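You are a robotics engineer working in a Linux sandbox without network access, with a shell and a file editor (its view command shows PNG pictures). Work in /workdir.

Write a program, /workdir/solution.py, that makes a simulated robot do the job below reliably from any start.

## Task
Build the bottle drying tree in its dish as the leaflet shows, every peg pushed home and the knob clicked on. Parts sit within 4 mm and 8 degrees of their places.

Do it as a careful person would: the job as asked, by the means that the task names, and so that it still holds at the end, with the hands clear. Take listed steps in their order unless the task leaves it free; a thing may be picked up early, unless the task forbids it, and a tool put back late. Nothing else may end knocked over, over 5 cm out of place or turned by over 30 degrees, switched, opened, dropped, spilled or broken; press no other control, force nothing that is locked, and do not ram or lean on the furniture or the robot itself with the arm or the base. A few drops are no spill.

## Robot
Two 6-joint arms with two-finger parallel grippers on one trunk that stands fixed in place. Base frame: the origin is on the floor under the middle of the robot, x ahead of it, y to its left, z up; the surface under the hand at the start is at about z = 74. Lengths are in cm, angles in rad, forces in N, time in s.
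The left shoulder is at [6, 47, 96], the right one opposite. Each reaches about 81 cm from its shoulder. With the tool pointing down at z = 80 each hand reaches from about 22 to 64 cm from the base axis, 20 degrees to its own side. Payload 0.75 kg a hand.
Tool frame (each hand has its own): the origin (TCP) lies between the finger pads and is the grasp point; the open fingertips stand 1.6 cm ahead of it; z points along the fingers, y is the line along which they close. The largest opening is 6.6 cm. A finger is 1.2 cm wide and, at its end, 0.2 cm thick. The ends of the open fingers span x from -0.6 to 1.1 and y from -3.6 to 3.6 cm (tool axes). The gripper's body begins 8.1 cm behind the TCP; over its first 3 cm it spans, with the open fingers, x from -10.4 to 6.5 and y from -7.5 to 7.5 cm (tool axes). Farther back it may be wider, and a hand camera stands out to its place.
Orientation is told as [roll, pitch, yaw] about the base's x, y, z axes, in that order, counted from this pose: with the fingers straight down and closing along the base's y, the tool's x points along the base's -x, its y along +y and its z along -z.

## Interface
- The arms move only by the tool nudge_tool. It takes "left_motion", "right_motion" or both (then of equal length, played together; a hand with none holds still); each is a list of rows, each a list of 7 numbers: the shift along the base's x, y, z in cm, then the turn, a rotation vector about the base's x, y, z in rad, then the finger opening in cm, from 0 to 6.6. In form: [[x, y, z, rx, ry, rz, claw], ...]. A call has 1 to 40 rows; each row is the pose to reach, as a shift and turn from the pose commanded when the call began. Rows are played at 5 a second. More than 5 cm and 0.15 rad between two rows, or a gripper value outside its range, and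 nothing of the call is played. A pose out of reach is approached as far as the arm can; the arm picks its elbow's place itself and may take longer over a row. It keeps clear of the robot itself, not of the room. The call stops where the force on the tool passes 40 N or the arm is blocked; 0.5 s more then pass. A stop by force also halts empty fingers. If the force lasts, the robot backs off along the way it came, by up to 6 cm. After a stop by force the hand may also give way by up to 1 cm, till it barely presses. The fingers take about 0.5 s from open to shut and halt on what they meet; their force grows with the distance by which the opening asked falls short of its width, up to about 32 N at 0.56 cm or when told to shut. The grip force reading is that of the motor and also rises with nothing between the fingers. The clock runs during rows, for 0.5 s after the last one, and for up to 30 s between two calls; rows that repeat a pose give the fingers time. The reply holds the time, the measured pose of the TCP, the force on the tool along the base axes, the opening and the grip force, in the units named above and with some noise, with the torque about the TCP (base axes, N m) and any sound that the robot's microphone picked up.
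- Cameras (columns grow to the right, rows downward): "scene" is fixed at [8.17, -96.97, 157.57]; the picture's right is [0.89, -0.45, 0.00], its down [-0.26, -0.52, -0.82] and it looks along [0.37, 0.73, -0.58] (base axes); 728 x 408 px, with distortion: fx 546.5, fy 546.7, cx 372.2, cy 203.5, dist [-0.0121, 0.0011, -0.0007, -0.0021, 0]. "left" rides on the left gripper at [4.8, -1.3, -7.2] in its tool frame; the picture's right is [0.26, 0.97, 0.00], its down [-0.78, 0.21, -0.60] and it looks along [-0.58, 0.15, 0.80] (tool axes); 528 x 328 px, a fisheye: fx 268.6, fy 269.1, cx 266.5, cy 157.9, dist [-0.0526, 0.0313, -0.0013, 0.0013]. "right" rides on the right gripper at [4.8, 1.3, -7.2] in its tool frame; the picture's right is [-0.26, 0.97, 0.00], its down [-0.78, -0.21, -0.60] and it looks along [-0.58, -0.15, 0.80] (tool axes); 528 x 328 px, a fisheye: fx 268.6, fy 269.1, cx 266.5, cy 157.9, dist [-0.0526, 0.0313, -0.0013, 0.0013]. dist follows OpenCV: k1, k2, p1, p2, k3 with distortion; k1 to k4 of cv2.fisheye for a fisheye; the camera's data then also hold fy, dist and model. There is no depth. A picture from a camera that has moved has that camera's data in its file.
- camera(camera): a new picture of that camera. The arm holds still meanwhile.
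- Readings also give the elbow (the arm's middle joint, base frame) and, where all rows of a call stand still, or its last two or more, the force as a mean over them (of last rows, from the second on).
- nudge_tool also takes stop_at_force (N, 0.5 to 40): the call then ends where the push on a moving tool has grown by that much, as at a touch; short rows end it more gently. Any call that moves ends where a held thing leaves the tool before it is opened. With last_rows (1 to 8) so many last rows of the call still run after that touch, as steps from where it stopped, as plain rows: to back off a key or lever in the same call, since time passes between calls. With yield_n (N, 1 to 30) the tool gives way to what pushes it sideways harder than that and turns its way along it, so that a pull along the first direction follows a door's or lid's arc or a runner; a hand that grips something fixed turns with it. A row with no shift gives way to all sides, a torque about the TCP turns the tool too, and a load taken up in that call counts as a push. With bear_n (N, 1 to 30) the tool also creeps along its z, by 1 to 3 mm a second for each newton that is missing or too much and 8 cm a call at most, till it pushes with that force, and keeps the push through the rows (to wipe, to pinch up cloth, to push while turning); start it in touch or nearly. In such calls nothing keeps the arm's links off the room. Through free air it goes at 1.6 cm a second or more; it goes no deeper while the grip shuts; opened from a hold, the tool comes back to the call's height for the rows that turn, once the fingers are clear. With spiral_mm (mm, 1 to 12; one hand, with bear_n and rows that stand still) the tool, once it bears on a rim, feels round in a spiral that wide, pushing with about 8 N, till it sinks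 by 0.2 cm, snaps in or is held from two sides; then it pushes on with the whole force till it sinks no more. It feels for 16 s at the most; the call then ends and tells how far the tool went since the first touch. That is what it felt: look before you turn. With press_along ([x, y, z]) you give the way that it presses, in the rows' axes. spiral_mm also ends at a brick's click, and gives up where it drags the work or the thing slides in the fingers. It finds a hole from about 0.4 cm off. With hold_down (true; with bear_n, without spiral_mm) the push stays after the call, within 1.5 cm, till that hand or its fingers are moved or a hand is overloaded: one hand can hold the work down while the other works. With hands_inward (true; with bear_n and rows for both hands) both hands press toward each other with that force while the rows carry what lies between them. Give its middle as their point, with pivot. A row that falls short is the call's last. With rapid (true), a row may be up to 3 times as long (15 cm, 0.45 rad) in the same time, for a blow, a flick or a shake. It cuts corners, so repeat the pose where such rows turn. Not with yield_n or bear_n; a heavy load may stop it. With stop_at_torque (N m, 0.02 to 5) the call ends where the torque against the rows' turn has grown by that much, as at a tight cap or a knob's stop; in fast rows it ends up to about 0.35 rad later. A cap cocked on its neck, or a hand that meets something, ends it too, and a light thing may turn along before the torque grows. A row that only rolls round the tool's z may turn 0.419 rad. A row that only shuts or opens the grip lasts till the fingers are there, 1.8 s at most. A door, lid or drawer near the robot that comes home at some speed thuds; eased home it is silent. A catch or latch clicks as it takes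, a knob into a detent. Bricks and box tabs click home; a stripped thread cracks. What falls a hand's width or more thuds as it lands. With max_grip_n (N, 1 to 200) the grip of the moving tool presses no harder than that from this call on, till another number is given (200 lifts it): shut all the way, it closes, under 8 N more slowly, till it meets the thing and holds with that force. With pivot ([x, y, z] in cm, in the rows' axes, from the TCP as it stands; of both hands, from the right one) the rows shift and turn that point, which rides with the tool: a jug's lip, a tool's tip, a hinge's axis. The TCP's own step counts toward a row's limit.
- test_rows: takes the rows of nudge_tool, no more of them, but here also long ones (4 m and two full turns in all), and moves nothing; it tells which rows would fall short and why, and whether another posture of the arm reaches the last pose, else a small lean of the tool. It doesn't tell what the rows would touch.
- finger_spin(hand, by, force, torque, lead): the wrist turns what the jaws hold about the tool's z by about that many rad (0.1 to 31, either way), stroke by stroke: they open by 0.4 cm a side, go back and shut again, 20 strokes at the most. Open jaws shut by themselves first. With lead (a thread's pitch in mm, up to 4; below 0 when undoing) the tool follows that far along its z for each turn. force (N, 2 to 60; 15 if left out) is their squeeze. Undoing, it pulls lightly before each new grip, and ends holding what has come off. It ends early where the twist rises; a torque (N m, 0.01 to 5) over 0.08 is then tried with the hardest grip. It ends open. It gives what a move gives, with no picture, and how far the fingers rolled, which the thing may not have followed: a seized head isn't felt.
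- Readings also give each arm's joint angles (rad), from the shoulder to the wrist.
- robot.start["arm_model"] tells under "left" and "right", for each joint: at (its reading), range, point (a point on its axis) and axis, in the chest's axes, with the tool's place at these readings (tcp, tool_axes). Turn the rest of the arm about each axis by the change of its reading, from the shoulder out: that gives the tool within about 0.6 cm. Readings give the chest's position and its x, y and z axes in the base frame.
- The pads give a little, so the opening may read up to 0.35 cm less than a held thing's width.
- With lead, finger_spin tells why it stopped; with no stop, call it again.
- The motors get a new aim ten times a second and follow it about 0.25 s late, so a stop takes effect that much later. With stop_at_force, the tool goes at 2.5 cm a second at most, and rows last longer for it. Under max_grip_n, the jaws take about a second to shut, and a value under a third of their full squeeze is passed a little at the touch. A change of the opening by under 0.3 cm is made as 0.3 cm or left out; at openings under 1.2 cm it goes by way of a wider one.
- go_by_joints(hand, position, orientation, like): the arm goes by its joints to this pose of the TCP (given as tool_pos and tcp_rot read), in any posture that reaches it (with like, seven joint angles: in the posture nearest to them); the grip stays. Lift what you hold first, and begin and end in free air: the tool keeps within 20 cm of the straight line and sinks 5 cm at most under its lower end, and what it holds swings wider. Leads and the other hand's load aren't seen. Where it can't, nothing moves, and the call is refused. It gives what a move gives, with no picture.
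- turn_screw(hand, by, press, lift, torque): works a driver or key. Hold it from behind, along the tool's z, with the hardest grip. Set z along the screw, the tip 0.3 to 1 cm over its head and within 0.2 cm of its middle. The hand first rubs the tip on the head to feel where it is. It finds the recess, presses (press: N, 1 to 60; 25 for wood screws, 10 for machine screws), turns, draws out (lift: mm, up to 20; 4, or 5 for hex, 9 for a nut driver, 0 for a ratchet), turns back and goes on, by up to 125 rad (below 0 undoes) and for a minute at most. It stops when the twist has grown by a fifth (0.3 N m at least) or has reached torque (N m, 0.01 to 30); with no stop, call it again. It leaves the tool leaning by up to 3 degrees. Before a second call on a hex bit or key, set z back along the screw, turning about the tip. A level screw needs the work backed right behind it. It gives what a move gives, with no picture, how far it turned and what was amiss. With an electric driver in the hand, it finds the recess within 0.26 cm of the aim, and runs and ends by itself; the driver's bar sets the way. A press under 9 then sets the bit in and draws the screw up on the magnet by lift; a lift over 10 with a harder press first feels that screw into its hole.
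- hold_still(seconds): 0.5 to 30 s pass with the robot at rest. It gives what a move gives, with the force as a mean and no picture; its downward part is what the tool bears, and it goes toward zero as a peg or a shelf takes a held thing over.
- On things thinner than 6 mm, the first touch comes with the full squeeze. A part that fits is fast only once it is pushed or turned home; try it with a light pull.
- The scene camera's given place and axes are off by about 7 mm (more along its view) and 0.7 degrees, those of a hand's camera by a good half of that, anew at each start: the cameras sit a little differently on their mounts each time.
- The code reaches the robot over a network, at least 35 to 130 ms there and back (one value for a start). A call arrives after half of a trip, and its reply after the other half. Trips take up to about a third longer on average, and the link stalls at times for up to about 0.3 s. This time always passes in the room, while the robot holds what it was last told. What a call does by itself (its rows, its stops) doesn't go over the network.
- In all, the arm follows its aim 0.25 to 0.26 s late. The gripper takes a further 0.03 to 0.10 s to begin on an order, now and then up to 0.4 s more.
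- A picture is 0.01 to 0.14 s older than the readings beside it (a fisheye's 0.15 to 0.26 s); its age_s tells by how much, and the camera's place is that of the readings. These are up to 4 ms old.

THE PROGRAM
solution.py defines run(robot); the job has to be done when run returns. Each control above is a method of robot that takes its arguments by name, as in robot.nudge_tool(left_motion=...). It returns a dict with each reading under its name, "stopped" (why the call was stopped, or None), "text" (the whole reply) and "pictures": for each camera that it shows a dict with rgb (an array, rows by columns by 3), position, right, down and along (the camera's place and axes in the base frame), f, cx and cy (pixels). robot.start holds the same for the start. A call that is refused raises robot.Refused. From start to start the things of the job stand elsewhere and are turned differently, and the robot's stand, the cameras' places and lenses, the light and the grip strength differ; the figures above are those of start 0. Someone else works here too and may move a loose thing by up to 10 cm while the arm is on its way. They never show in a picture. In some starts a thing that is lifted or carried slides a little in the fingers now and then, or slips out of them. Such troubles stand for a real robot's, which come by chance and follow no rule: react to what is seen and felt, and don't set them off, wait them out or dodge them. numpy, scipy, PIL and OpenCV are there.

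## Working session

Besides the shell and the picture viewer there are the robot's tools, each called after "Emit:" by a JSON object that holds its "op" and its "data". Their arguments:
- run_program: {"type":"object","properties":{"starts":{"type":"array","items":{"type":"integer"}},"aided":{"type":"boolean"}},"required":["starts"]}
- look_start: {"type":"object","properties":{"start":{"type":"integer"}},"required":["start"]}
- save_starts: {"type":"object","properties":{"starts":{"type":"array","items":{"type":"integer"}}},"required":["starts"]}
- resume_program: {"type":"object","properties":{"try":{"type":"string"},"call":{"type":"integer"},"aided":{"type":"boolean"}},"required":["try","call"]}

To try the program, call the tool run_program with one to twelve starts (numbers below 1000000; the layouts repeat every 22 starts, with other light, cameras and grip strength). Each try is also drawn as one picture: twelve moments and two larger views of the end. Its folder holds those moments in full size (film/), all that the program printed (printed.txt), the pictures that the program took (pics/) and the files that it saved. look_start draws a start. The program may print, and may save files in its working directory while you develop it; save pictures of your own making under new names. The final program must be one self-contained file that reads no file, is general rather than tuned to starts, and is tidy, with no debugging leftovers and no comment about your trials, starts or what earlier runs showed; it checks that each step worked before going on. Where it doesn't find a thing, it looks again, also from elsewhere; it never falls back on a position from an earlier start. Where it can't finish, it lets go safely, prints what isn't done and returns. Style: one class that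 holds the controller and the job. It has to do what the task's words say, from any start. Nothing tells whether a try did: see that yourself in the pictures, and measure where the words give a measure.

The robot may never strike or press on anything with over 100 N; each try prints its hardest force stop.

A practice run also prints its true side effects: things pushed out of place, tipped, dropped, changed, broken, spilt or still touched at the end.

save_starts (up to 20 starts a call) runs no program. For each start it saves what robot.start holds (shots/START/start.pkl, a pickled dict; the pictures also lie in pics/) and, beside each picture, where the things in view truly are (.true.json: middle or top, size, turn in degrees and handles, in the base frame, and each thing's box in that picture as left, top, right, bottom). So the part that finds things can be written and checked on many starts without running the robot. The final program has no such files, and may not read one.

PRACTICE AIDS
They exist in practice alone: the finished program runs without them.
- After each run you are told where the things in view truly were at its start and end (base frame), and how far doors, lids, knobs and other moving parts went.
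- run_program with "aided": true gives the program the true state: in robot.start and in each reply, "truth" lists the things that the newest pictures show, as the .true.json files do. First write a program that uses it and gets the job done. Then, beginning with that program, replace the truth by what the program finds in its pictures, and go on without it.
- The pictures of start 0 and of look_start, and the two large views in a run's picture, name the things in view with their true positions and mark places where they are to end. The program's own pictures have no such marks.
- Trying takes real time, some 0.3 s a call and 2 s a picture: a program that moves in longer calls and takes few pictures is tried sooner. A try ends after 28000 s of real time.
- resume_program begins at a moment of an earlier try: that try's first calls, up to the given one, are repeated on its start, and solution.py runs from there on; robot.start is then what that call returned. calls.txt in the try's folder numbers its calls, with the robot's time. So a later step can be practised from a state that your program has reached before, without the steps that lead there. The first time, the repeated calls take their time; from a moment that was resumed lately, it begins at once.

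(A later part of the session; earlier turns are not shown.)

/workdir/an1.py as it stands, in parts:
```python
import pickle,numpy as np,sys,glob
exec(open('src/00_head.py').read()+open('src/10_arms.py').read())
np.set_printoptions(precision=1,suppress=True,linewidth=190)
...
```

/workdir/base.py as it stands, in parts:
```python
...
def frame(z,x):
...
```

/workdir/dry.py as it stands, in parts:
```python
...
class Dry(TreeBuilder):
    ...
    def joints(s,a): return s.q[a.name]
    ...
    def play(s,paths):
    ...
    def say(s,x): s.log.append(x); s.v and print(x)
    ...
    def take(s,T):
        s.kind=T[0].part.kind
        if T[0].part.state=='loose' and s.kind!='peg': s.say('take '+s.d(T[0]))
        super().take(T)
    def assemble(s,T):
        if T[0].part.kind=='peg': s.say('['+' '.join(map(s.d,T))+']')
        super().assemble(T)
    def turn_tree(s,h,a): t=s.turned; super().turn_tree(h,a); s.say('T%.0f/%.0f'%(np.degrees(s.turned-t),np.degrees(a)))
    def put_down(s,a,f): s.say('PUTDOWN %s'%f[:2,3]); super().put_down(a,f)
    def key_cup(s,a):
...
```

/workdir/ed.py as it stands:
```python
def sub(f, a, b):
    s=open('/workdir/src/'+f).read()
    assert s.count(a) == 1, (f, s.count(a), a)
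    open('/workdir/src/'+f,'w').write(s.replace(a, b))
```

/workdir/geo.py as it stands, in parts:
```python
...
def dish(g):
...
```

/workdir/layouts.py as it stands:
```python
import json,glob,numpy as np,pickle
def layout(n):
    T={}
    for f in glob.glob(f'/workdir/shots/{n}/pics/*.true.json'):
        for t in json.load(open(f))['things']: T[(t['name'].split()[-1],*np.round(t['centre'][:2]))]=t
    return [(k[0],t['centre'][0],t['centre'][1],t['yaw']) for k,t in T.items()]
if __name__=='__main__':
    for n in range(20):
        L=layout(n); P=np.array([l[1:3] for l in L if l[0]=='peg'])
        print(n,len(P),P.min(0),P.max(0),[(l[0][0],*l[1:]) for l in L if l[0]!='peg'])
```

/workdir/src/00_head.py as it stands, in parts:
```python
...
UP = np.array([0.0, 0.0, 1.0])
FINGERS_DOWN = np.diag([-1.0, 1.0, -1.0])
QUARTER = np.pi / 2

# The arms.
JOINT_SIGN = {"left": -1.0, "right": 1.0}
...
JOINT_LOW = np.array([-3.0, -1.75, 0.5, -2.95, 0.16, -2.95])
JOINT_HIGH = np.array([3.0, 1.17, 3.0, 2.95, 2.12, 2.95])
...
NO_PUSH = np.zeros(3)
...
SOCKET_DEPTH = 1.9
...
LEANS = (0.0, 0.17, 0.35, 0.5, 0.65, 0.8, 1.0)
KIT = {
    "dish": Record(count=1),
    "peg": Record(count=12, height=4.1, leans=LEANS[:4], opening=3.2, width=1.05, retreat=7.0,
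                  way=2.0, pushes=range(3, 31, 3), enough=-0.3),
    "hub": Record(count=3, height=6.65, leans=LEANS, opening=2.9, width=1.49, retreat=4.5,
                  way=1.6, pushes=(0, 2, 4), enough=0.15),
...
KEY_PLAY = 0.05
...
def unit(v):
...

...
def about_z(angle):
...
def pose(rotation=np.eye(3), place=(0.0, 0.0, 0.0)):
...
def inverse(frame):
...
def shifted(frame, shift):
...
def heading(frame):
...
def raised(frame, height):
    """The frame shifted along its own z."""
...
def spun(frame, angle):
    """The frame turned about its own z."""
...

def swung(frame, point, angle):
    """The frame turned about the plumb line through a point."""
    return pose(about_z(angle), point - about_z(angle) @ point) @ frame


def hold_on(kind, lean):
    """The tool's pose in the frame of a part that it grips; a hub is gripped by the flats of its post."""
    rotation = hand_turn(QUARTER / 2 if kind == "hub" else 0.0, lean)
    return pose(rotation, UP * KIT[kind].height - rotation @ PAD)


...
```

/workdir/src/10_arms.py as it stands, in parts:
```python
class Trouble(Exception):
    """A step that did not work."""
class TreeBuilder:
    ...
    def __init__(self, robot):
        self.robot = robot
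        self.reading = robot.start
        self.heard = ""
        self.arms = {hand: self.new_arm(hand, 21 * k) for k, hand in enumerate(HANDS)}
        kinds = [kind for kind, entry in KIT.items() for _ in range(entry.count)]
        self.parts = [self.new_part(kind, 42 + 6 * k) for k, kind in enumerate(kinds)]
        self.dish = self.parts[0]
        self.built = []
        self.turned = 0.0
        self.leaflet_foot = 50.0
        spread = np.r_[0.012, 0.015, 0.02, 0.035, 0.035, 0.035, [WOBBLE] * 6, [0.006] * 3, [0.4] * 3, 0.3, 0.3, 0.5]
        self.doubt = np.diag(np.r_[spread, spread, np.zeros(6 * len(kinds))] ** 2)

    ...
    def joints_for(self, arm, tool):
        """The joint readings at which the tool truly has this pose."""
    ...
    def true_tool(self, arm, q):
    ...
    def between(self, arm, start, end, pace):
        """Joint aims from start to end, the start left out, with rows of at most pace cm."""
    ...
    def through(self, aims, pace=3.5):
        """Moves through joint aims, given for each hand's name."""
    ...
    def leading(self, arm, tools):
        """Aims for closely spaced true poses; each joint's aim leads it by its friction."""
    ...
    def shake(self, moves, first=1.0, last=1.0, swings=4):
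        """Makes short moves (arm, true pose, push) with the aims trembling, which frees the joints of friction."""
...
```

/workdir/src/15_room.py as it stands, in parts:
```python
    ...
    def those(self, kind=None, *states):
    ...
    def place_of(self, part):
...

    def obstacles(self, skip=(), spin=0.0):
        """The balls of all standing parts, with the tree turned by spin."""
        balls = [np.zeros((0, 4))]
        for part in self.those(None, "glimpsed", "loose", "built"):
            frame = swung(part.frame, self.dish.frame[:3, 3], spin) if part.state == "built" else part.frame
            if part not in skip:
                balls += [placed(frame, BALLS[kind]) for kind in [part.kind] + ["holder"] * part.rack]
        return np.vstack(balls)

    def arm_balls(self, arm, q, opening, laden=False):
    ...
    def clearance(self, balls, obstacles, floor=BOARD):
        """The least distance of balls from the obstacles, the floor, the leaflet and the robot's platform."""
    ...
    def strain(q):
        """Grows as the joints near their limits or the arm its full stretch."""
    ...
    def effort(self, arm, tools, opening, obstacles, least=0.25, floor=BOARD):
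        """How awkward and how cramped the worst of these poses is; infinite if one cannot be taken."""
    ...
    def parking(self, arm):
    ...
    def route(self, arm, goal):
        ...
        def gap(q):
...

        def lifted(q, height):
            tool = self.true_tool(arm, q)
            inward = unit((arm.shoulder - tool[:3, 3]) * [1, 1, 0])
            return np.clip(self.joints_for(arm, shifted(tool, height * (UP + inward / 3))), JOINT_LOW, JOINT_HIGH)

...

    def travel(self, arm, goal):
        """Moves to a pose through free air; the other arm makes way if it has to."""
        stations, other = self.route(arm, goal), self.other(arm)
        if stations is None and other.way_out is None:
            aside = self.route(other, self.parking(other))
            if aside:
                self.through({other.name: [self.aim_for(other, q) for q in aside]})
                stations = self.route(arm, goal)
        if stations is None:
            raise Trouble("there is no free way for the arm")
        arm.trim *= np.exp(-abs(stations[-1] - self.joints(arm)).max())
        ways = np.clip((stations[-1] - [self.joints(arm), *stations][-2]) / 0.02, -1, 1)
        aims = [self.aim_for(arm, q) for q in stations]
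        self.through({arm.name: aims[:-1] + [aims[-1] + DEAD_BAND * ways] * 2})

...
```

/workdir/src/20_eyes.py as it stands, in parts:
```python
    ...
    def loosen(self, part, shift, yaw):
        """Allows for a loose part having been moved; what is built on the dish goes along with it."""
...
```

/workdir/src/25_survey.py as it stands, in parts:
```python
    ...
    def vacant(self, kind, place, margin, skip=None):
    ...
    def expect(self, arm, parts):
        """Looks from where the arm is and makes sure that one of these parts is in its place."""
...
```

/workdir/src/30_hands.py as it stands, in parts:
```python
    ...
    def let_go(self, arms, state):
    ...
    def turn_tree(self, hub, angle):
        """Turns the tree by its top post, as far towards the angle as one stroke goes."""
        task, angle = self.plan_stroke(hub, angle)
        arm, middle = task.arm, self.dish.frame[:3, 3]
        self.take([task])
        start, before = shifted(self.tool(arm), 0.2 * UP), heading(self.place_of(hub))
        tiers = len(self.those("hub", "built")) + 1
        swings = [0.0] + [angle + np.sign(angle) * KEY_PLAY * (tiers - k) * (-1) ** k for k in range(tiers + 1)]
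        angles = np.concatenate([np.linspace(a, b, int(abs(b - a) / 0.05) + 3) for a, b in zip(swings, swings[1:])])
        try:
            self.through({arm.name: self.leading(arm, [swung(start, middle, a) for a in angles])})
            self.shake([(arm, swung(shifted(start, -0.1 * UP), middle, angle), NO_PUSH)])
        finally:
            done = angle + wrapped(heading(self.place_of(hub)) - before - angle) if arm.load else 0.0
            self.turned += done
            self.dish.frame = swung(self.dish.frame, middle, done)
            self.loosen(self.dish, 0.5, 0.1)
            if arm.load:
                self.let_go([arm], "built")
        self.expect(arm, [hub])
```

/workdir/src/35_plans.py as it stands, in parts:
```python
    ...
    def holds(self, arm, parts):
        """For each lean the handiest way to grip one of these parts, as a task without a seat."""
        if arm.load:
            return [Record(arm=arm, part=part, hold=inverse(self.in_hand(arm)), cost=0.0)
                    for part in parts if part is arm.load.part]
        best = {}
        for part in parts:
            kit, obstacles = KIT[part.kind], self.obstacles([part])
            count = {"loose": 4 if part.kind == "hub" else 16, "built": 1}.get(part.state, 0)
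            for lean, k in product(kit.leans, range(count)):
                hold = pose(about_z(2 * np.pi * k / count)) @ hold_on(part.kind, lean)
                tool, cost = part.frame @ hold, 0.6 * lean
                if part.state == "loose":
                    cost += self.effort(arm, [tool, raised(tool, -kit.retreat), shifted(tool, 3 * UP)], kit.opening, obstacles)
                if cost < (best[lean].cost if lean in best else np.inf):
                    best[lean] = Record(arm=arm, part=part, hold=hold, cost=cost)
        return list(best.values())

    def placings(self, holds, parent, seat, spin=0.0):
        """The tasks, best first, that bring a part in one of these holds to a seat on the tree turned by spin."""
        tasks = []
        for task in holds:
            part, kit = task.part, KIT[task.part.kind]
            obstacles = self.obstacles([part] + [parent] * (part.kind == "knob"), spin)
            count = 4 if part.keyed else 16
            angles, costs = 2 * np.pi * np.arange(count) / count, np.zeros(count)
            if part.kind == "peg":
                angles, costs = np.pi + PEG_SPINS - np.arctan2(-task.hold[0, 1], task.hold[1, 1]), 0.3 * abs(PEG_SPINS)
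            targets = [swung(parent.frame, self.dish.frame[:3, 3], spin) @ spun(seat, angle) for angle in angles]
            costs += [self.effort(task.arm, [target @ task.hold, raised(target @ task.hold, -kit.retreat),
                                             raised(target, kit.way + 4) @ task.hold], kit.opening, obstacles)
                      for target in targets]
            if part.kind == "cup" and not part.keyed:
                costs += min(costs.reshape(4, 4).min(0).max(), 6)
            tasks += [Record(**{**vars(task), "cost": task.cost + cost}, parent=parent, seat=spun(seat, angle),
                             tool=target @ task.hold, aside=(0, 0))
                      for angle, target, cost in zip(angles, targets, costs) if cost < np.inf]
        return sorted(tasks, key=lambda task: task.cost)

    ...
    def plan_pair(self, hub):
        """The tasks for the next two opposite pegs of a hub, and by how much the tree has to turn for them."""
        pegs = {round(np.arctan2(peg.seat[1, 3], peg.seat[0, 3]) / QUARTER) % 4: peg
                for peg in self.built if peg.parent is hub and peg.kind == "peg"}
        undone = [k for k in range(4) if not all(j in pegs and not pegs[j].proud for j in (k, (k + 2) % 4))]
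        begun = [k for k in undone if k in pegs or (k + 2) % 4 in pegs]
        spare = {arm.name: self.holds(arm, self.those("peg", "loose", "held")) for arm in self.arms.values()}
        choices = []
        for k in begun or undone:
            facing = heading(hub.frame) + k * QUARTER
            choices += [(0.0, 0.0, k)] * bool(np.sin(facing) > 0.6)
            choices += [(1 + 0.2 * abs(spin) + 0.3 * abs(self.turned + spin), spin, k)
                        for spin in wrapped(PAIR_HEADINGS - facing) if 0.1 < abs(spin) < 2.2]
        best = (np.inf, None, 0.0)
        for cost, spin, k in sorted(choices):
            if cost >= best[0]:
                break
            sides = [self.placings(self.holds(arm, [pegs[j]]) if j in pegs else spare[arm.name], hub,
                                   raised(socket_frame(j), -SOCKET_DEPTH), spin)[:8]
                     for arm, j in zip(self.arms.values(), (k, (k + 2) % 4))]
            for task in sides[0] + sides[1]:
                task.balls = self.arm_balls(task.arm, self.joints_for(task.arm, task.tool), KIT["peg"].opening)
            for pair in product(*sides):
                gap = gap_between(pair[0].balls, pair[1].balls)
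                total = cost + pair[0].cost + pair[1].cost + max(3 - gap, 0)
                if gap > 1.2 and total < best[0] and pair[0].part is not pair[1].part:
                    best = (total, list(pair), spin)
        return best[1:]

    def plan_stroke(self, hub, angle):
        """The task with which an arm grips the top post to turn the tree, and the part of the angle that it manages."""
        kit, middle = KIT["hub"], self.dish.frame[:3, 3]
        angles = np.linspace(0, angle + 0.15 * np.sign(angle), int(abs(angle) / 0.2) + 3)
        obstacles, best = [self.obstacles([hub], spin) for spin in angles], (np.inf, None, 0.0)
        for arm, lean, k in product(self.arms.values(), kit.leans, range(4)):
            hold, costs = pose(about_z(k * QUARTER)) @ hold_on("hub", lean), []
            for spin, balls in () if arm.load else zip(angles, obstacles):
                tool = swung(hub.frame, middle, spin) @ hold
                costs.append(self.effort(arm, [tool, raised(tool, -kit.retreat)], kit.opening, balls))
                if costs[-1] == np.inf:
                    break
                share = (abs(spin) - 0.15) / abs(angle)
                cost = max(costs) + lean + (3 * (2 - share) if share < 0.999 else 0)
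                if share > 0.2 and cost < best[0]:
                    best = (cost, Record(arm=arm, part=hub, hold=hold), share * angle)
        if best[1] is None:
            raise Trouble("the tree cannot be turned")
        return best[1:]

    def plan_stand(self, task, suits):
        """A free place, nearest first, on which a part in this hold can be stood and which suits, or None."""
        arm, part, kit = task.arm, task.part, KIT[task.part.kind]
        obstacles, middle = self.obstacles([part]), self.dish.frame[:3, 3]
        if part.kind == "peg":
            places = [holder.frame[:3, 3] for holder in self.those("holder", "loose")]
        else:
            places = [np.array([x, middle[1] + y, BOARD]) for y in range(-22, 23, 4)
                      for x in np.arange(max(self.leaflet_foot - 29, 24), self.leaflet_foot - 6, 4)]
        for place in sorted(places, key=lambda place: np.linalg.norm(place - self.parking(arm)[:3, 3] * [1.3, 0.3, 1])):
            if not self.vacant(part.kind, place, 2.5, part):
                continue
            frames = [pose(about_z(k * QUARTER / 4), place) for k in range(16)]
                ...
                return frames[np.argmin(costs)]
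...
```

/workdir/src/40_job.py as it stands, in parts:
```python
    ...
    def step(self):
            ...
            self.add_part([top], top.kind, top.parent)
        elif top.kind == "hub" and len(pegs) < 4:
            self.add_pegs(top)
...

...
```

```bash
cd /workdir && cat > /tmp/d1.py <<'EOF'
import sys; sys.path.insert(0,'/workdir'); from dry import *
for n,tier in((11,0),(2,2),(0,0)):
    b=Dry(n,n,0); d=b.dish; print(n,d.frame[:2,3],b.leaflet_foot)
    hubs=b.those('hub','loose')
    for a in b.arms.values():
        for lean in LEANS[:]+(1.2,):
            out=''
            for az in np.radians(np.arange(-130,131,5)):
                f=pose(about_z(az-np.pi/4),d.frame[:3,3]+UP*(2.6+5.38*tier)); t=f@hold_on('hub',lean); q=b.joints_for(a,t)
                if b.strain(q)==np.inf: out+='%d'%np.argmin(np.minimum(q-JOINT_LOW,JOINT_HIGH-q)); continue
                B=b.arm_balls(a,q,2.9)
                if b.clearance(B,np.zeros((0,4)))<.25: out+='l'; continue
                c=b.effort(a,[t,raised(t,-4.5)],2.9,b.obstacles()); out+='.' if c<np.inf else 'o'
            print(a.name[0],'%.2f'%lean,out)
EOF
python3 /tmp/d1.py
```

```text
11 [57. -1.] 71.5
l 0.00 22222222222222222222222222222222222222222222222222222
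l 0.17 22222222222222222222222222222222222222222222222222222
l 0.35 22222222222222222222222222222222222222222222222222222
l 0.50 22222222222222222222222222222222222222222222222222222
l 0.65 222222222222............22222222222222222222222222222
l 0.80 2222222222................222222222222222222222222222
l 1.00 222222221.......444........12222222222222222222444444
l 1.20 222222211........5o........12222222222222222244444444
r 0.00 22222222222222222222222222222222222222222222222222222
r 0.17 22222222222222222222222222222222222222222222222222222
r 0.35 22222222222222222222222222222222222222222222222222222
r 0.50 2222222222222222222222222222222.......222222222222222
r 0.65 222222222222222222222222222................2222222222
r 0.80 2222222222222222222222222...................122222222
r 1.00 4444422222222222222222221........4444........12222222
r 1.20 4444444422222222222222211.........55.........12222222
2 [57.1  4.7] 71.65
l 0.00 22222222222222222222222222222222222222222222222222222
l 0.17 22222222222222222222222222222222222222222222222222222
l 0.35 22222222222222222222222222222222222222222222222222222
l 0.50 222222222222222.......2222222222222222222222222222222
l 0.65 2222222222.................22222222222222222222222222
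l 0.80 22222222.....................222222222222222222244444
l 1.00 2222222.......................22222222222222224444444
l 1.20 222222............5............2222222222222244444444
r 0.00 22222222222222222222222222222222222222222222222222222
r 0.17 22222222222222222222222222222222222222222222222222222
r 0.35 22222222222222222222222222222222222222222222222222222
r 0.50 22222222222222222222222222222222222222222222222222222
r 0.65 22222222222222222222222222222222222222222222222222222
r 0.80 444442222222222222222222222222222.....222222222222222
r 1.00 44444444222222222222222222222.............22222222222
r 1.20 444444444222222222222222222.......444.......222222222
0 [49.5 -4.3] 66.6
l 0.00 22222222222222222222222222222222222222222222222222222
l 0.17 22222222222222222222222222222222222222222222222222222
l 0.35 22222222222222222222222222222222222222222222222222222
l 0.50 2222222222.............222222222222222222222222222222
l 0.65 2222222...................222222222222222222222222222
l 0.80 222222.....................22222222222222222222222222
l 1.00 22222..........444..........2222222222222222224444444
l 1.20 222211..........5..........11222222222222222444444444
r 0.00 22222222222222222222222222222222222222222222222222222
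r 0.17 222222222222222222222222oo...................oo222222
r 0.35 222222222222222222222............................o222
r 0.50 22222222222222222222..............................o22
r 0.65 22222222222222222222...............................22
r 0.80 22222222222222222222..............44...............22
r 1.00 44444422222222222221...............5...............22
r 1.20 444444442222222222221.............555.............122
```

```bash
cd /workdir && python3 - <<'EOF'
from ed import sub
s=open('src/35_plans.py').read()
a=s.index('    def plan_stroke'); b=s.index('    def plan_stand')
s=s[:a]+'''    def plan_stroke(self, hub, angle, slack):
        """The task with which an arm grips the top post to turn the tree, and the part of the angle that it manages."""
        kit, middle = KIT["hub"], self.dish.frame[:3, 3]
        sizes = np.linspace(0, abs(angle) + slack, int(abs(angle) / 0.1) + 3)
        obstacles, best = [self.obstacles([hub], size * np.sign(angle)) for size in sizes], (np.inf, None, 0.0)
        for arm, lean, k in product(self.arms.values(), kit.leans[:-1] + (0.9,), range(4)):
            hold, worst = pose(about_z(k * QUARTER), 0.4 * UP) @ hold_on("hub", lean), 0.0
            for size, balls in () if arm.load else zip(sizes, obstacles):
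                tool = swung(hub.frame, middle, size * np.sign(angle)) @ hold
                worst = max(worst, self.effort(arm, [tool, raised(tool, -kit.retreat)], kit.opening, balls))
                if worst == np.inf:
                    break
                rest = abs(angle) + slack - size
                cost = worst + lean + (2.5 + 3 * rest if rest > 1e-6 else 0)
                if size - slack > 0.09 and cost < best[0]:
                    best = (cost, Record(arm=arm, part=hub, hold=hold), (size - slack) * np.sign(angle))
        if best[1] is None:
            raise Trouble("the tree cannot be turned")
        return best[1:]

'''+s[b:]
open('src/35_plans.py','w').write(s)
sub('30_hands.py','''        task, angle = self.plan_stroke(hub, angle)
''','''        tiers = len(self.those("hub", "built"))
        task, angle = self.plan_stroke(hub, angle, KEY_PLAY * tiers)
''')
sub('30_hands.py','''        tiers = len(self.those("hub", "built")) + 1
''','')
sub('30_hands.py','shifted(self.tool(arm), 0.2 * UP), heading','shifted(self.tool(arm), 0.15 * UP), heading')
sub('30_hands.py','swung(shifted(start, -0.1 * UP), middle, angle)','swung(start, middle, angle)')
EOF
sed -i "s/except Trouble as e: s.say(\(.*\))$/except Trouble as e:\n            m=\1\n            if m not in s.log[-2:]: s.say(m)/" dry.py
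export OMP_NUM_THREADS=1; (timeout 550 python3 dry.py 0 0 2 4 3 5 6 7 8 9 10 > /tmp/a.txt 2>&1 &) ; timeout 550 python3 dry.py 0 11 12 14 15 16 17 18 19; sleep 25; cat /tmp/a.txt
```

```text
11 [('d', 57, -1), ('h', 61, 18), ('h', 62, -18), ('h', 50, 20), ('c', 41, -1), ('k', 44, -23)] Not in place: 2 x hub, 10 x peg, 1 x cup, 1 x knob.
   take Lh/0.6 c1.6 [Lp/0.3 c0.8 Rp/0.3 c0.7] T14/80 T8/66 T7/59 T8/51 !!the tree cannot be turned@step/add_pegs/turn_tree/turn_tree | rows 1006 pics 30 14s
12 [('d', 42, 1), ('h', 46, 20), ('h', 25, -16), ('h', 26, -4), ('c', 27, 22), ('k', 25, 3)] The drying tree is built.
   take Rh/0.4 c0.2 [Lp/0.0 c0.1 Rp/0.0 c0.1] T89/89 [Lp/0.0 c0.1 Rp/0.0 c0.1] take Lh/0.4 c0.2 T-55/-55 [Lp/0.0 c0.1 Rp/0.0 c0.1] T-70/-70 [Lp/0.0 c0.1 Rp/0.0 c0.1] take Rh/0.6 c0.4 [Lp/0.2 c0.4 Rp/0.0 c0.5] T-35/-35 [Lp/0.0 c0.2 Rp/0.0 c0.1] T71/71 take Lc/0.5 c0.4 key 219 take Lk/0.6 c0.6 | rows 3852 pics 117 9s
14 [('d', 42, -4), ('h', 46, 13), ('h', 46, -22), ('h', 36, 15), ('c', 30, 6), ('k', 28, -1)] The drying tree is built.
   take Lh/0.5 c0.4 [Lp/0.0 c0.1 Rp/0.0 c0.1] T90/90 [Lp/0.0 c0.1 Rp/0.0 c0.1] take Lh/0.6 c0.4 [Lp/0.4 c0.5 Rp/0.2 c0.6] T-125/-125 [Lp/0.0 c0.1 Rp/0.0 c0.1] take Rh/0.4 c0.2 T35/35 [Lp/0.0 c0.1 Rp/0.0 c0.1] T-70/-70 [Lp/0.0 c0.2 Rp/0.0 c0.1] T70/70 take Rc/0.5 c0.4 key 217 take Rk/0.4 c0.4 | rows 3899 pics 117 9s
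15 [('d', 51, -1), ('h', 62, 16), ('h', 62, -18), ('h', 46, 16), ('c', 43, -21), ('k', 43, -12)] The drying tree is built.
   take Lh/0.6 c0.7 [Lp/0.0 c0.5 Rp/0.0 c0.1] T-35/-83 T-48/-48 [Lp/0.0 c0.3 Rp/0.0 c0.2] take Rh/0.6 c1.0 T45/45 [Lp/0.0 c0.1 Rp/0.0 c0.1] T39/90 T51/51 [Lp/0.0 c0.1 Rp/0.0 c0.1] take Lh/1.0 c1.3 T-45/-45 [Lp/0.4 c0.2 Rp/0.4 c0.2] T-33/-80 T-47/-47 [Lp/0.4 c0.2 Rp/0.3 c0.2] T21/73 T8/52 T44/44 take Rc/0.8 c0.7 key 223 take Rk/0.8 c0.7 | rows 4685 pics 135 10s
16 [('d', 52, -11), ('h', 56, 6), ('h', 57, -32), ('h', 46, 5), ('c', 36, -18), ('k', 39, -33)] The drying tree is built.
   take Rh/0.8 c4.9 [Lp/0.4 c1.5 Rp/0.0 c0.1] T-80/-80 [Lp/0.2 c1.0 Rp/0.0 c0.2] take Rh/0.5 c0.7 T55/55 [Lp/0.2 c0.4 Rp/0.0 c0.3] T80/80 [Lp/0.2 c0.6 Rp/0.0 c0.1] take Rh/0.5 c0.3 T-45/-45 [Lp/0.4 c0.3 Rp/0.0 c0.1] T-73/-90 [Lp/0.5 c0.5 Rp/0.4 c0.4] T63/63 take Rc/0.5 c0.4 key 223 take Rk/0.5 c0.5 | rows 3992 pics 120 9s
17 [('d', 47, -11), ('h', 44, 10), ('h', 52, -28), ('h', 31, 3), ('c', 36, -27), ('k', 34, -17)] The drying tree is built.
   take Lh/0.8 c1.2 [Lp/0.2 c0.7 Rp/0.0 c0.1] T-70/-70 [Lp/0.0 c0.4 Rp/0.0 c0.1] take Rh/0.2 c0.1 [Lp/0.5 c0.8 Rp/0.0 c0.3] T-35/-35 [Lp/0.0 c0.2 Rp/0.0 c0.2] take Rh/0.2 c0.2 [Lp/0.4 c0.5 Rp/0.0 c0.1] T81/115 [Lp/0.5 c0.6 Rp/0.0 c0.1] T24/24 take Rc/0.4 c0.2 key 228 take Rk/0.4 c0.4 | rows 3590 pics 114 7s
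18 [('d', 52, -10), ('h', 51, 8), ('h', 56, -28), ('h', 38, 10), ('c', 38, 0), ('k', 37, -29)] The drying tree is built.
   take Rh/0.6 c3.3 [Lp/0.3 c1.1 Rp/0.0 c0.1] T-79/-79 [Lp/0.2 c0.9 Rp/0.0 c0.2] take Rh/0.8 c0.7 T45/45 [Lp/0.2 c0.5 Rp/0.0 c0.1] T90/90 [Lp/0.2 c0.5 Rp/0.0 c0.1] take Rh/0.5 c0.4 T-45/-45 [Lp/0.3 c0.3 Rp/0.0 c0.1] T-73/-90 [Lp/0.3 c0.5 Rp/0.4 c0.4] T62/62 take Rc/0.6 c0.5 key 223 take Rk/0.5 c0.5 | rows 4030 pics 120 9s
19 [('d', 47, 3), ('h', 60, 22), ('h', 61, -16), ('h', 45, 20), ('c', 42, -16), ('k', 47, 27)] The drying tree is built.
   take Rh/0.6 c0.7 [Lp/0.0 c0.1 Rp/0.0 c0.4] T44/70 T26/26 [Lp/0.0 c0.2 Rp/0.0 c0.1] take Lh/0.5 c0.3 T-45/-45 [Lp/0.0 c0.1 Rp/0.0 c0.1] T-48/-70 [Lp/0.3 c0.5 Rp/0.5 c0.6] take Lh/0.5 c0.3 [Lp/0.3 c0.2 Rp/0.3 c0.2] T60/83 [Lp/0.5 c0.6 Rp/0.5 c0.5] T-37/-37 take Rc/0.8 c1.0 key 223 take Lk/0.6 c0.6 | rows 4111 pics 120 8s
0 [('d', 50, -4), ('h', 56, 17), ('h', 56, -22), ('h', 44, 14), ('c', 40, -15), ('k', 35, -27)] The drying tree is built.
   take Lh/0.6 c1.3 [Lp/0.0 c0.2 Rp/0.0 c0.3] T45/88 T43/43 [Lp/0.0 c0.2 Rp/0.0 c0.2] take Lh/0.8 c0.6 T-45/-45 [Lp/0.0 c0.1 Rp/0.0 c0.1] T-67/-90 [Lp/0.0 c0.4 Rp/0.4 c0.6] take Rh/0.5 c0.4 [Lp/0.3 c0.4 Rp/0.0 c0.1] T-32/-68 T-35/-35 [Lp/0.2 c0.1 Rp/0.0 c0.1] T36/92 T56/56 take Rc/0.6 c0.4 key 223 take Rk/0.6 c0.6 | rows 4245 pics 126 9s
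2 [('d', 57, 5), ('h', 60, 24), ('h', 40, -14), ('h', 41, 22), ('c', 42, -5), ('k', 44, 15)] Not in place: 2 x peg, 1 x cup, 1 x knob.
   take Lh/0.6 c1.6 [Lp/0.2 c0.7 Rp/0.3 c1.1] T-24/-79 T-8/-55 T-47/-47 [Lp/0.0 c0.3 Rp/0.5 c1.4] take Lh/0.8 c1.4 T45/45 [Lp/0.0 c0.1 Rp/0.5 c0.9] T22/60 T5/38 T5/33 T28/28 [Lp/0.5 c0.7 Rp/0.2 c0.3] take Lh/0.8 c0.5 T-25/-25 [Lp/0.4 c0.3 Rp/0.5 c0.5] T25/70 T9/45 T8/36 !!the tree cannot be turned@step/add_pegs/turn_tree/turn_tree | rows 3735 pics 114 17s
4 [('d', 37, 9), ('h', 42, 26), ('h', 42, -8), ('h', 23, 25), ('c', 27, -10), ('k', 24, 3)] Not in place: 1 x knob.
   take Rh/0.5 c0.5 [Lp/0.0 c0.1 Rp/0.0 c0.1] T-90/-90 [Lp/0.0 c0.1 Rp/0.0 c0.1] take Lh/0.0 c0.0 [Lp/0.0 c0.1 Rp/0.0 c0.3] T125/125 [Lp/0.0 c0.1 Rp/0.0 c0.2] take Lh/0.0 c0.0 T-35/-35 [Lp/0.0 c0.1 Rp/0.0 c0.1] T-80/-80 [Lp/0.2 c0.1 Rp/0.0 c0.1] T80/80 take Lc/0.5 c0.4 key 205 take Lk/0.0 c0.9 !!there is no free way for the arm@step/add_part/take/take take Lk/0.0 c0.9 take Lk/0.0 c0.9 !!there is no free way for the arm@step/add_part/take/take take Lk/0.0 c0.9 take Lk/0.0 c0.9 !!there is no free way for the arm@step/add_part/take/take take Lk/0.0 c0.9 take Lk/0.0 c0.9 !!there is no free way for the arm@step/add_part/take/take take Lk/0.0 c0.9 take Lk/0.0 c0.9 !!there is no free way for the arm@step/add_part/take/take take Lk/0.0 c0.9 take Lk/0.0 c0.9 !!there is no free way for the arm@step/add_part/take/take take Lk/0.0 c0.9 take Lk/0.0 c0.9 !!there is no free way for the arm@step/add_part/take/take take Lk/0.0 c0.9 take Lk/0.0 c0.9 !!there is no free way for the arm@step/add_part/take/take take Lk/0.0 c0.9 | rows 3731 pics 111 29s
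3 [('d', 51, 2), ('h', 54, 18), ('h', 56, -15), ('h', 34, 6), ('c', 35, -10), ('k', 35, -1)] The drying tree is built.
   take Rh/0.5 c1.2 [Lp/0.0 c0.2 Rp/0.0 c0.4] T47/80 T33/33 [Lp/0.0 c0.5 Rp/0.0 c0.2] take Lh/0.6 c0.5 T-35/-35 [Lp/0.0 c0.1 Rp/0.0 c0.2] T-45/-90 T-45/-45 [Lp/0.0 c0.1 Rp/0.0 c0.2] take Lh/0.8 c0.6 T45/45 [Lp/0.0 c0.1 Rp/0.0 c0.1] T33/80 T47/47 [Lp/0.2 c0.2 Rp/0.2 c0.1] T-27/-80 T-53/-53 take Lc/0.8 c1.4 key 223 take Lk/0.8 c0.7 | rows 4614 pics 132 11s
5 [('d', 47, 0), ('h', 51, 22), ('h', 52, -17), ('h', 32, 17), ('c', 34, -10), ('k', 33, -21)] The drying tree is built.
   take Rh/0.5 c0.4 [Lp/0.0 c0.1 Rp/0.0 c0.1] T-57/-90 T-33/-33 [Lp/0.0 c0.1 Rp/0.0 c0.1] take Lh/0.6 c0.4 T55/55 [Lp/0.0 c0.1 Rp/0.0 c0.1] T43/70 T27/27 [Lp/0.0 c0.1 Rp/0.0 c0.1] take Lh/0.8 c0.5 [Lp/0.0 c0.3 Rp/0.5 c0.5] T45/45 [Lp/0.0 c0.1 Rp/0.0 c0.1] T-33/-80 T-47/-47 take Rc/0.8 c0.6 key 223 take Rk/0.6 c0.6 | rows 4148 pics 126 9s
6 [('d', 43, -12), ('h', 42, 9), ('h', 39, -33), ('h', 26, -4), ('c', 29, -20), ('k', 30, -30)] The drying tree is built.
   take Rh/0.8 c0.9 [Lp/0.0 c0.5 Rp/0.0 c0.1] T-80/-80 [Lp/0.0 c0.3 Rp/0.0 c0.1] take Rh/0.0 c0.0 T45/45 [Lp/0.0 c0.1 Rp/0.0 c0.1] T90/90 [Lp/0.0 c0.1 Rp/0.0 c0.1] take Rh/0.0 c0.0 T-45/-45 [Lp/0.0 c0.1 Rp/0.0 c0.1] T-70/-70 [Lp/0.0 c0.1 Rp/0.0 c0.1] T60/60 take Rc/0.2 c0.1 key 216 take Rk/0.2 c0.2 | rows 4073 pics 120 9s
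```

```bash
cd /workdir && python3 - <<'EOF'
from ed import sub
s=open('src/35_plans.py').read()
a=s.index('    def plan_stroke'); b=s.index('    def plan_stand')
s=s[:a]+'''    def plan_stroke(self, hub, motions, least):
        """The task with which an arm grips the top post to take the tree through these motions, and how many of
        them it manages; it has to manage the least."""
        kit, best = KIT["hub"], (np.inf, None, 0)
        obstacles = [self.obstacles([hub], motion) for motion in motions]
        for arm, lean, k in product(self.arms.values(), kit.leans + (0.9,), range(4)):
            hold, worst = pose(about_z(k * QUARTER), 0.4 * UP) @ hold_on("hub", lean), 0.0
            for count, motion in () if arm.load else enumerate(motions, 1):
                tool = motion @ hub.frame @ hold
                worst = max(worst, self.effort(arm, [tool, raised(tool, -kit.retreat)], kit.opening, obstacles[count - 1]))
                if worst == np.inf:
                    break
                cost = worst + lean + 2.5 * (count < len(motions)) + 0.15 * (len(motions) - count)
                if count >= least and cost < best[0]:
                    best = (cost, Record(arm=arm, part=hub, hold=hold), count)
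        if best[1] is None:
            raise Trouble("the tree cannot be moved")
        return best[1:]

    def plan_shift(self):
        """A short free shift of the dish after which both arms reach well round the tree; zero if they do now."""
        middle = self.dish.frame[:3, 3]

        def stretch(shift):
            reaches = np.array([np.linalg.norm((middle + shift - arm.shoulder)[:2]) for arm in self.arms.values()])
            return max(reaches.min() - 60, 0) + max(reaches.max() - 68, 0) + 0.3 * np.linalg.norm(shift)

        shifts = [length * about_z(angle)[:, 0] for length in (2.5, 3.5, 4.3) for angle in np.arange(1.9, 4.5, 0.2)]
        free = [shift for shift in shifts
                if all(self.vacant("dish", middle + shift * share, 1.5, self.dish) for share in (0.5, 1))]
        return min([np.zeros(3)] + free, key=stretch)

'''+s[b:]
open('src/35_plans.py','w').write(s)
sub('35_plans.py','def placings(self, holds, parent, seat, spin=0.0):','def placings(self, holds, parent, seat, motion=STILL):')
sub('35_plans.py','to a seat on the tree turned by spin.','to a seat on the tree after a motion of it.')
sub('35_plans.py','(part.kind == "knob"), spin)','(part.kind == "knob"), motion)')
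sub('35_plans.py','swung(parent.frame, self.dish.frame[:3, 3], spin) @ spun','motion @ parent.frame @ spun')
sub('35_plans.py','-SOCKET_DEPTH), spin)[:8]','-SOCKET_DEPTH), swing_about(self.dish.frame, spin))[:8]')
sub('35_plans.py','''[tool, raised(tool, -kit.retreat), shifted(tool, 3 * UP)], kit.opening, obstacles)''','''[tool, raised(tool, -kit.retreat), shifted(tool, 3 * UP), shifted(tool, 9 * UP)],
                                        kit.opening, obstacles)''')
s=open('src/00_head.py').read()
a=s.index('def swung'); b=s.index('def hold_on')
s=s[:a]+'''def swing_about(frame, angle):
    """The motion that turns things about the plumb line through a frame's origin."""
    return pose(about_z(angle), frame[:3, 3] - about_z(angle) @ frame[:3, 3])


'''+s[b:].replace('XX','XX')
s=s.replace('QUARTER = np.pi / 2\n','QUARTER = np.pi / 2\nSTILL = np.eye(4)\n')
open('src/00_head.py','w').write(s)
sub('15_room.py','def obstacles(self, skip=(), spin=0.0):','def obstacles(self, skip=(), motion=STILL):')
sub('15_room.py','with the tree turned by spin.','after a motion of the tree.')
sub('15_room.py','swung(part.frame, self.dish.frame[:3, 3], spin) if part.state == "built" else part.frame','motion @ part.frame if part.state == "built" or part is self.dish else part.frame')
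s=open('src/30_hands.py').read()
a=s.index('    def turn_tree')
s=s[:a]+'''    def move_tree(self, task, motions):
        """Takes the tree through motions along the board, gripping the top post and lifting its hub a hair."""
        arm, hub = task.arm, task.part
        self.take([task])
        start, before = shifted(self.tool(arm), 0.15 * UP), self.place_of(hub)
        try:
            self.through({arm.name: self.leading(arm, [motion @ start for motion in motions])})
            self.shake([(arm, motions[-1] @ start, NO_PUSH)])
        finally:
            after = self.place_of(hub)
            angle = heading(after @ inverse(before))
            self.turned += angle
            self.dish.frame = shifted(spun(self.dish.frame, angle), (after - before)[:3, 3] * [1, 1, 0])
            self.loosen(self.dish, 0.5, 0.1)
            if arm.load:
                self.let_go([arm], "built")
        self.expect(arm, [hub])

    def turn_tree(self, hub, angle):
        """Turns the tree as far towards an angle as one stroke goes; dying swings centre each hub in its play."""
        tiers, step = len(self.those("hub", "built")), KEY_PLAY * np.sign(angle)
        steps = round(angle / step)
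        motions = [swing_about(self.dish.frame, k * step) for k in range(steps + tiers + 1)]
        task, count = self.plan_stroke(hub, motions, tiers + 3)
        stops = [0] + [count - 1 - tiers + (tiers - k) * (-1) ** k for k in range(tiers + 1)]
        path = np.concatenate([np.r_[np.linspace(a, b, abs(b - a) + 1), b] for a, b in zip(stops, stops[1:])])
        self.move_tree(task, [swing_about(self.dish.frame, k * step) for k in path])

    def draw_near(self, hub):
        """Slides the dish a little towards the robot if the arms would have to stretch too far."""
        shift, self.drawn = self.plan_shift(), True
        if shift.any():
            motions = [pose(place=shift * share) for share in np.linspace(0, 1, 12)]
            self.move_tree(self.plan_stroke(hub, motions, len(motions))[0], motions)
'''
open('src/30_hands.py','w').write(s)
sub('10_arms.py','        self.turned = 0.0\n','        self.turned = 0.0\n        self.drawn = False\n')
sub('40_job.py','''        elif top.kind == "hub" and len(pegs) < 4:''','''        elif top.kind == "hub" and not self.drawn:
            self.draw_near(top)
        elif top.kind == "hub" and len(pegs) < 4:''')
s=open('src/15_room.py').read()
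a=s.index('        def lifted('); b=s.index('    def travel(')
s=s[:a]+'''        def lifted(q, height, inward=0.0):
            tool = self.true_tool(arm, q)
            shift = height * (UP + inward * unit((arm.shoulder - tool[:3, 3]) * [1, 1, 0]))
            return np.clip(self.joints_for(arm, shifted(tool, shift)), JOINT_LOW, JOINT_HIGH)

        start, end = self.joints(arm), self.joints_for(arm, goal)
        ends = [(self.true_tool(arm, q)[:3, 3], gap(q) - 0.3) for q in (start, end)]

        def free(q, margin):
            place = self.true_tool(arm, q)[:3, 3]
            return gap(q) > min([margin] + [least + margin / 12 * np.linalg.norm(place - point) for point, least in ends])

        parked = self.joints_for(arm, self.parking(arm))
        detours = [[]] + [[lifted((start + end) / 2, height, 0.3)] for height in (5, 10)]
        detours += [[lifted(start, a, inward), *middle, lifted(end, b, inward)]
                    for middle in ([], [parked]) for inward in (0.3, 0.0, 0.8)
                    for a, b in ((4, 4), (10, 4), (4, 10), (10, 10), (16, 5), (5, 16), (18, 18), (8, 25), (25, 8))]
        for margin, detour in product((1.8, 0.7), detours):
            stations = [start, *detour, end]
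            if all(free(q, margin) for a, b in zip(stations, stations[1:]) for q in self.between(arm, a, b, 1.5)):
                return stations[1:]
        return None

'''+s[b:]
open('src/15_room.py','w').write(s)
EOF
python3 - <<'EOF'
s=open('/workdir/dry.py').read()
s=s.replace("    def put_down(","    def draw_near(s,h): p=s.dish.frame[:2,3]; super().draw_near(h); s.say('D%s'%(s.dish.frame[:2,3]-p))\n    def put_down(")
s=s.replace("if T[0].part.state=='loose' and s.kind!='peg':","if T[0].part.state=='loose' and s.kind!='peg' and not any('!!' in l for l in s.log[-1:]):")
s=s.replace("        if T[0].part.kind=='peg': s.say('['+' '.join(map(s.d,T))+']')","        if T[0].part.kind=='peg': s.say('[%.1f]'%sum(t.cost for t in T))")
open('/workdir/dry.py','w').write(s)
EOF
export OMP_NUM_THREADS=1; (timeout 550 python3 dry.py 0 0 2 4 3 5 7 8 9 10 > /tmp/a.txt 2>&1 &) ; timeout 550 python3 dry.py 0 1 11 12 14 15 16 17 18 19; sleep 25; cat /tmp/a.txt
```

```text
1 [('d', 52, 10), ('h', 56, 27), ('h', 56, -8), ('h', 36, 15), ('c', 39, 31), ('k', 37, 6)] The drying tree is built.
   take Rh/0.8 c4.8 D[-2.5 -3.5] [0.7] T80/81 [0.5] take Lh/0.4 c0.3 T-43/-44 [0.3] T-46/-91 T-46/-45 [0.3] take Lh/0.5 c0.3 T46/45 [0.3] T63/90 [1.1] T-54/-54 take Lc/0.6 c0.4 key 223 take Lk/0.6 c0.6 | rows 4253 pics 126 10s
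11 [('d', 57, -1), ('h', 61, 18), ('h', 62, -18), ('h', 50, 20), ('c', 41, -1), ('k', 44, -23)] Not in place: 2 x peg, 1 x cup, 1 x knob.
   take Lh/0.6 c1.6 D[-2.5  0.1] [1.2] T29/80 T6/51 T46/46 [1.1] take Rh/0.8 c1.7 T-34/-35 [0.8] T-26/-81 T-6/-55 T-6/-49 T-6/-44 T-37/-38 [0.7] take Lh/1.0 c0.7 T34/34 [0.5] T14/90 T6/76 T6/70 T6/64 T6/58 !!the tree cannot be moved@step/add_pegs/turn_tree/turn_tree | rows 4243 pics 126 18s
12 [('d', 42, 1), ('h', 46, 20), ('h', 25, -16), ('h', 26, -4), ('c', 27, 22), ('k', 25, 3)] The drying tree is built.
   take Rh/0.4 c0.2 D[0. 0.] [0.2] T89/89 [0.2] take Lh/0.4 c0.2 T-54/-55 [0.2] T-72/-70 [0.2] take Rh/0.6 c0.4 [1.0] T-34/-34 [0.3] T72/72 take Lc/0.5 c0.4 key 219 take Lk/0.6 c0.6 | rows 3843 pics 117 10s
14 [('d', 42, -4), ('h', 46, 13), ('h', 46, -22), ('h', 36, 15), ('c', 30, 6), ('k', 28, -1)] The drying tree is built.
   take Lh/0.5 c0.4 D[0. 0.] [0.2] T89/90 [0.2] take Lh/0.6 c0.4 [1.1] T-123/-124 [0.3] take Rh/0.4 c0.2 T34/34 [0.2] T-69/-70 [0.3] T69/69 take Rc/0.5 c0.4 key 217 take Rk/0.4 c0.4 | rows 3882 pics 117 13s
15 [('d', 51, -1), ('h', 62, 16), ('h', 62, -18), ('h', 46, 16), ('c', 43, -21), ('k', 43, -12)] The drying tree is built.
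   take Lh/0.6 c0.7 D[-2.9  3.2] [0.3] T-49/-83 T-34/-34 [0.3] take Rh/0.6 c0.9 T46/45 [0.2] T52/79 T29/28 [0.2] take Lh/0.6 c0.5 [1.1] T43/44 [0.4] T-37/-86 T-49/-49 take Rc/0.8 c0.6 key 219 take Rk/0.8 c0.7 | rows 4386 pics 129 11s
16 [('d', 52, -11), ('h', 56, 6), ('h', 57, -32), ('h', 46, 5), ('c', 36, -18), ('k', 39, -33)] Not in place: 2 x hub, 8 x peg, 1 x cup, 1 x knob.
   take Rh/0.8 c4.9 D[-3.2  1.5] [0.9] T-69/-70 [0.7] take Rh/0.5 c0.8 !!there is no free way for the arm@step/add_part/assemble/assemble/line_up !!there is no free way for the arm@ PUTDOWN [37.5  4.4] !!there is no free way for the arm@set_aside/put_down/put_down PUTDOWN [37.5  4.4] PUTDOWN [37.5  4.4] !!there is no free way for the arm@set_aside/put_down/put_down !!there is no free way for the arm@ | rows 1150 pics 38 13s
17 [('d', 47, -11), ('h', 44, 10), ('h', 52, -28), ('h', 31, 3), ('c', 36, -27), ('k', 34, -17)] The drying tree is built.
   take Lh/0.8 c1.2 D[-1.1  3.3] [0.4] T-80/-80 [0.3] take Rh/0.2 c0.2 T46/45 [0.2] T80/79 [0.3] take Rh/0.4 c0.2 [0.7] T43/44 [0.3] T-63/-89 T-26/-26 take Rc/0.5 c0.3 key 223 take Rk/0.4 c0.4 | rows 4060 pics 123 11s
18 [('d', 52, -10), ('h', 51, 8), ('h', 56, -28), ('h', 38, 10), ('c', 38, 0), ('k', 37, -29)] The drying tree is built.
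   take Lh/0.8 c4.2 D[-2.2  3.7] [0.8] T-66/-79 [1.0] take Lh/0.8 c0.6 [0.8] T77/122 T46/45 [0.3] take Rh/0.5 c0.3 T-46/-46 [0.3] T-66/-90 [1.0] T54/54 take Rc/0.6 c0.5 key 223 take Rk/0.5 c0.5 | rows 4144 pics 123 10s
19 [('d', 47, 3), ('h', 60, 22), ('h', 61, -16), ('h', 45, 20), ('c', 42, -16), ('k', 47, 27)] The drying tree is built.
   take Rh/0.6 c0.7 D[0. 0.] [0.5] T46/70 T23/24 [0.3] take Lh/0.5 c0.3 T-43/-44 [0.2] T-49/-71 [1.2] take Lh/0.5 c0.3 [0.4] T60/83 [1.1] T-37/-37 take Rc/0.8 c1.0 key 223 take Lk/0.6 c0.6 | rows 4091 pics 120 10s
0 [('d', 50, -4), ('h', 56, 17), ('h', 56, -22), ('h', 44, 14), ('c', 40, -15), ('k', 35, -27)] The drying tree is built.
   take Lh/0.6 c1.3 D[-2.4  0.6] [0.3] T77/78 [0.3] take Lh/0.8 c0.6 T-43/-44 [0.2] T-57/-81 [1.3] take Rh/0.5 c0.4 [0.3] T66/91 [1.0] T-43/-43 take Rc/0.6 c0.4 key 223 take Rk/0.5 c0.5 | rows 3929 pics 120 9s
2 [('d', 57, 5), ('h', 60, 24), ('h', 40, -14), ('h', 41, 22), ('c', 42, -5), ('k', 44, 15)] The drying tree is built.
   take Lh/0.6 c1.7 D[-4.3  0.2] [1.0] T54/81 [2.0] take Lh/0.5 c0.3 [0.7] T-52/-108 T-57/-57 [0.5] take Lh/0.6 c0.4 T46/45 [0.4] T52/90 T37/38 [0.5] T-23/-80 T-57/-57 take Lc/0.8 c0.8 key 223 take Lk/0.6 c0.6 | rows 4418 pics 129 11s
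4 [('d', 37, 9), ('h', 42, 26), ('h', 42, -8), ('h', 23, 25), ('c', 27, -10), ('k', 24, 3)] The drying tree is built.
   take Rh/0.5 c0.5 D[0. 0.] [0.2] T-89/-90 [0.2] take Lh/0.0 c0.0 [0.5] T123/124 [0.4] take Lh/0.0 c0.0 T-34/-34 [0.2] T80/80 [0.3] T-80/-80 take Lc/0.5 c0.4 key 205 take Lk/0.0 c0.9 | rows 3959 pics 117 13s
3 [('d', 51, 2), ('h', 54, 18), ('h', 56, -15), ('h', 34, 6), ('c', 35, -10), ('k', 35, -1)] The drying tree is built.
   take Rh/0.5 c1.2 D[-2.8  2.1] [0.4] T60/80 T20/20 [0.3] take Lh/0.5 c0.3 T-46/-45 [0.2] T-46/-79 T-34/-34 [0.3] take Lh/0.6 c0.4 T46/46 [0.2] T52/80 [0.8] T-52/-52 take Lc/0.6 c0.9 key 223 take Lk/0.5 c0.6 | rows 4465 pics 129 14s
5 [('d', 47, 0), ('h', 51, 22), ('h', 52, -17), ('h', 32, 17), ('c', 34, -10), ('k', 33, -21)] The drying tree is built.
   take Rh/0.5 c0.4 D[-1.3  2.2] [0.2] T60/80 T20/20 [0.2] take Lh/0.5 c0.3 T-46/-45 [0.2] T-49/-69 T-20/-21 [0.3] take Lh/0.5 c0.3 [0.7] T-46/-46 [0.2] T37/80 T43/43 take Rc/0.8 c0.6 key 219 take Rk/0.8 c0.7 | rows 4294 pics 129 11s
7 [('d', 54, 5), ('h', 54, 25), ('h', 47, -14), ('h', 35, 21), ('c', 40, -9), ('k', 40, 2)] The drying tree is built.
   take Rh/0.8 c1.3 D[-2.8  2.1] [1.1] T57/71 [1.0] take Lh/0.4 c0.2 [1.0] T-72/-121 T-49/-50 [0.4] take Lh/0.5 c0.3 T43/44 [0.3] T66/91 [0.7] T-46/-46 take Lc/0.6 c0.9 key 223 take Lk/0.6 c0.7 | rows 4165 pics 123 12s
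8 [('d', 47, -9), ('h', 51, 9), ('h', 31, -24), ('h', 31, 10), ('c', 33, -15), ('k', 32, -5)] The drying tree is built.
   take Lh/0.6 c2.1 D[-0.8  2.4] [0.4] T-80/-81 [0.3] take Rh/0.5 c0.4 T43/44 [0.2] T80/81 [0.3] take Rh/0.5 c0.3 [0.7] T37/36 [0.3] T-52/-80 T-29/-29 take Rc/0.5 c0.4 key 223 take Rk/0.5 c0.5 | rows 4104 pics 123 10s
9 [('d', 55, -10), ('h', 56, 8), ('h', 52, -29), ('h', 39, 11), ('c', 41, -19), ('k', 39, 3)] The drying tree is built.
   take Rh/0.6 c2.6 D[-3.4  2.6] [1.0] T-80/-80 [0.8] take Rh/0.5 c0.3 T46/45 [0.4] T89/89 [0.4] take Lh/0.5 c0.4 PUTDOWN [37.  10.5] take Rh/0.6 c0.6 T-46/-44 [0.3] T-63/-89 [1.0] T54/54 take Rc/0.6 c0.4 key 223 take Rk/0.6 c0.7 | rows 4352 pics 126 14s
10 [('d', 48, -4), ('h', 52, 17), ('h', 31, -5), ('h', 31, 8), ('c', 38, -17), ('k', 34, 18)] The drying tree is built.
   take Lh/0.5 c0.7 D[0. 0.] [0.3] T-60/-81 T-20/-21 [0.3] take Rh/0.5 c0.3 T43/44 [0.2] T46/81 T34/35 [0.2] take Rh/0.6 c0.4 [0.9] T46/46 [0.2] T-49/-89 T-40/-40 take Rc/0.6 c0.6 key 223 take Lk/0.8 c0.7 | rows 4304 pics 126 12s
```

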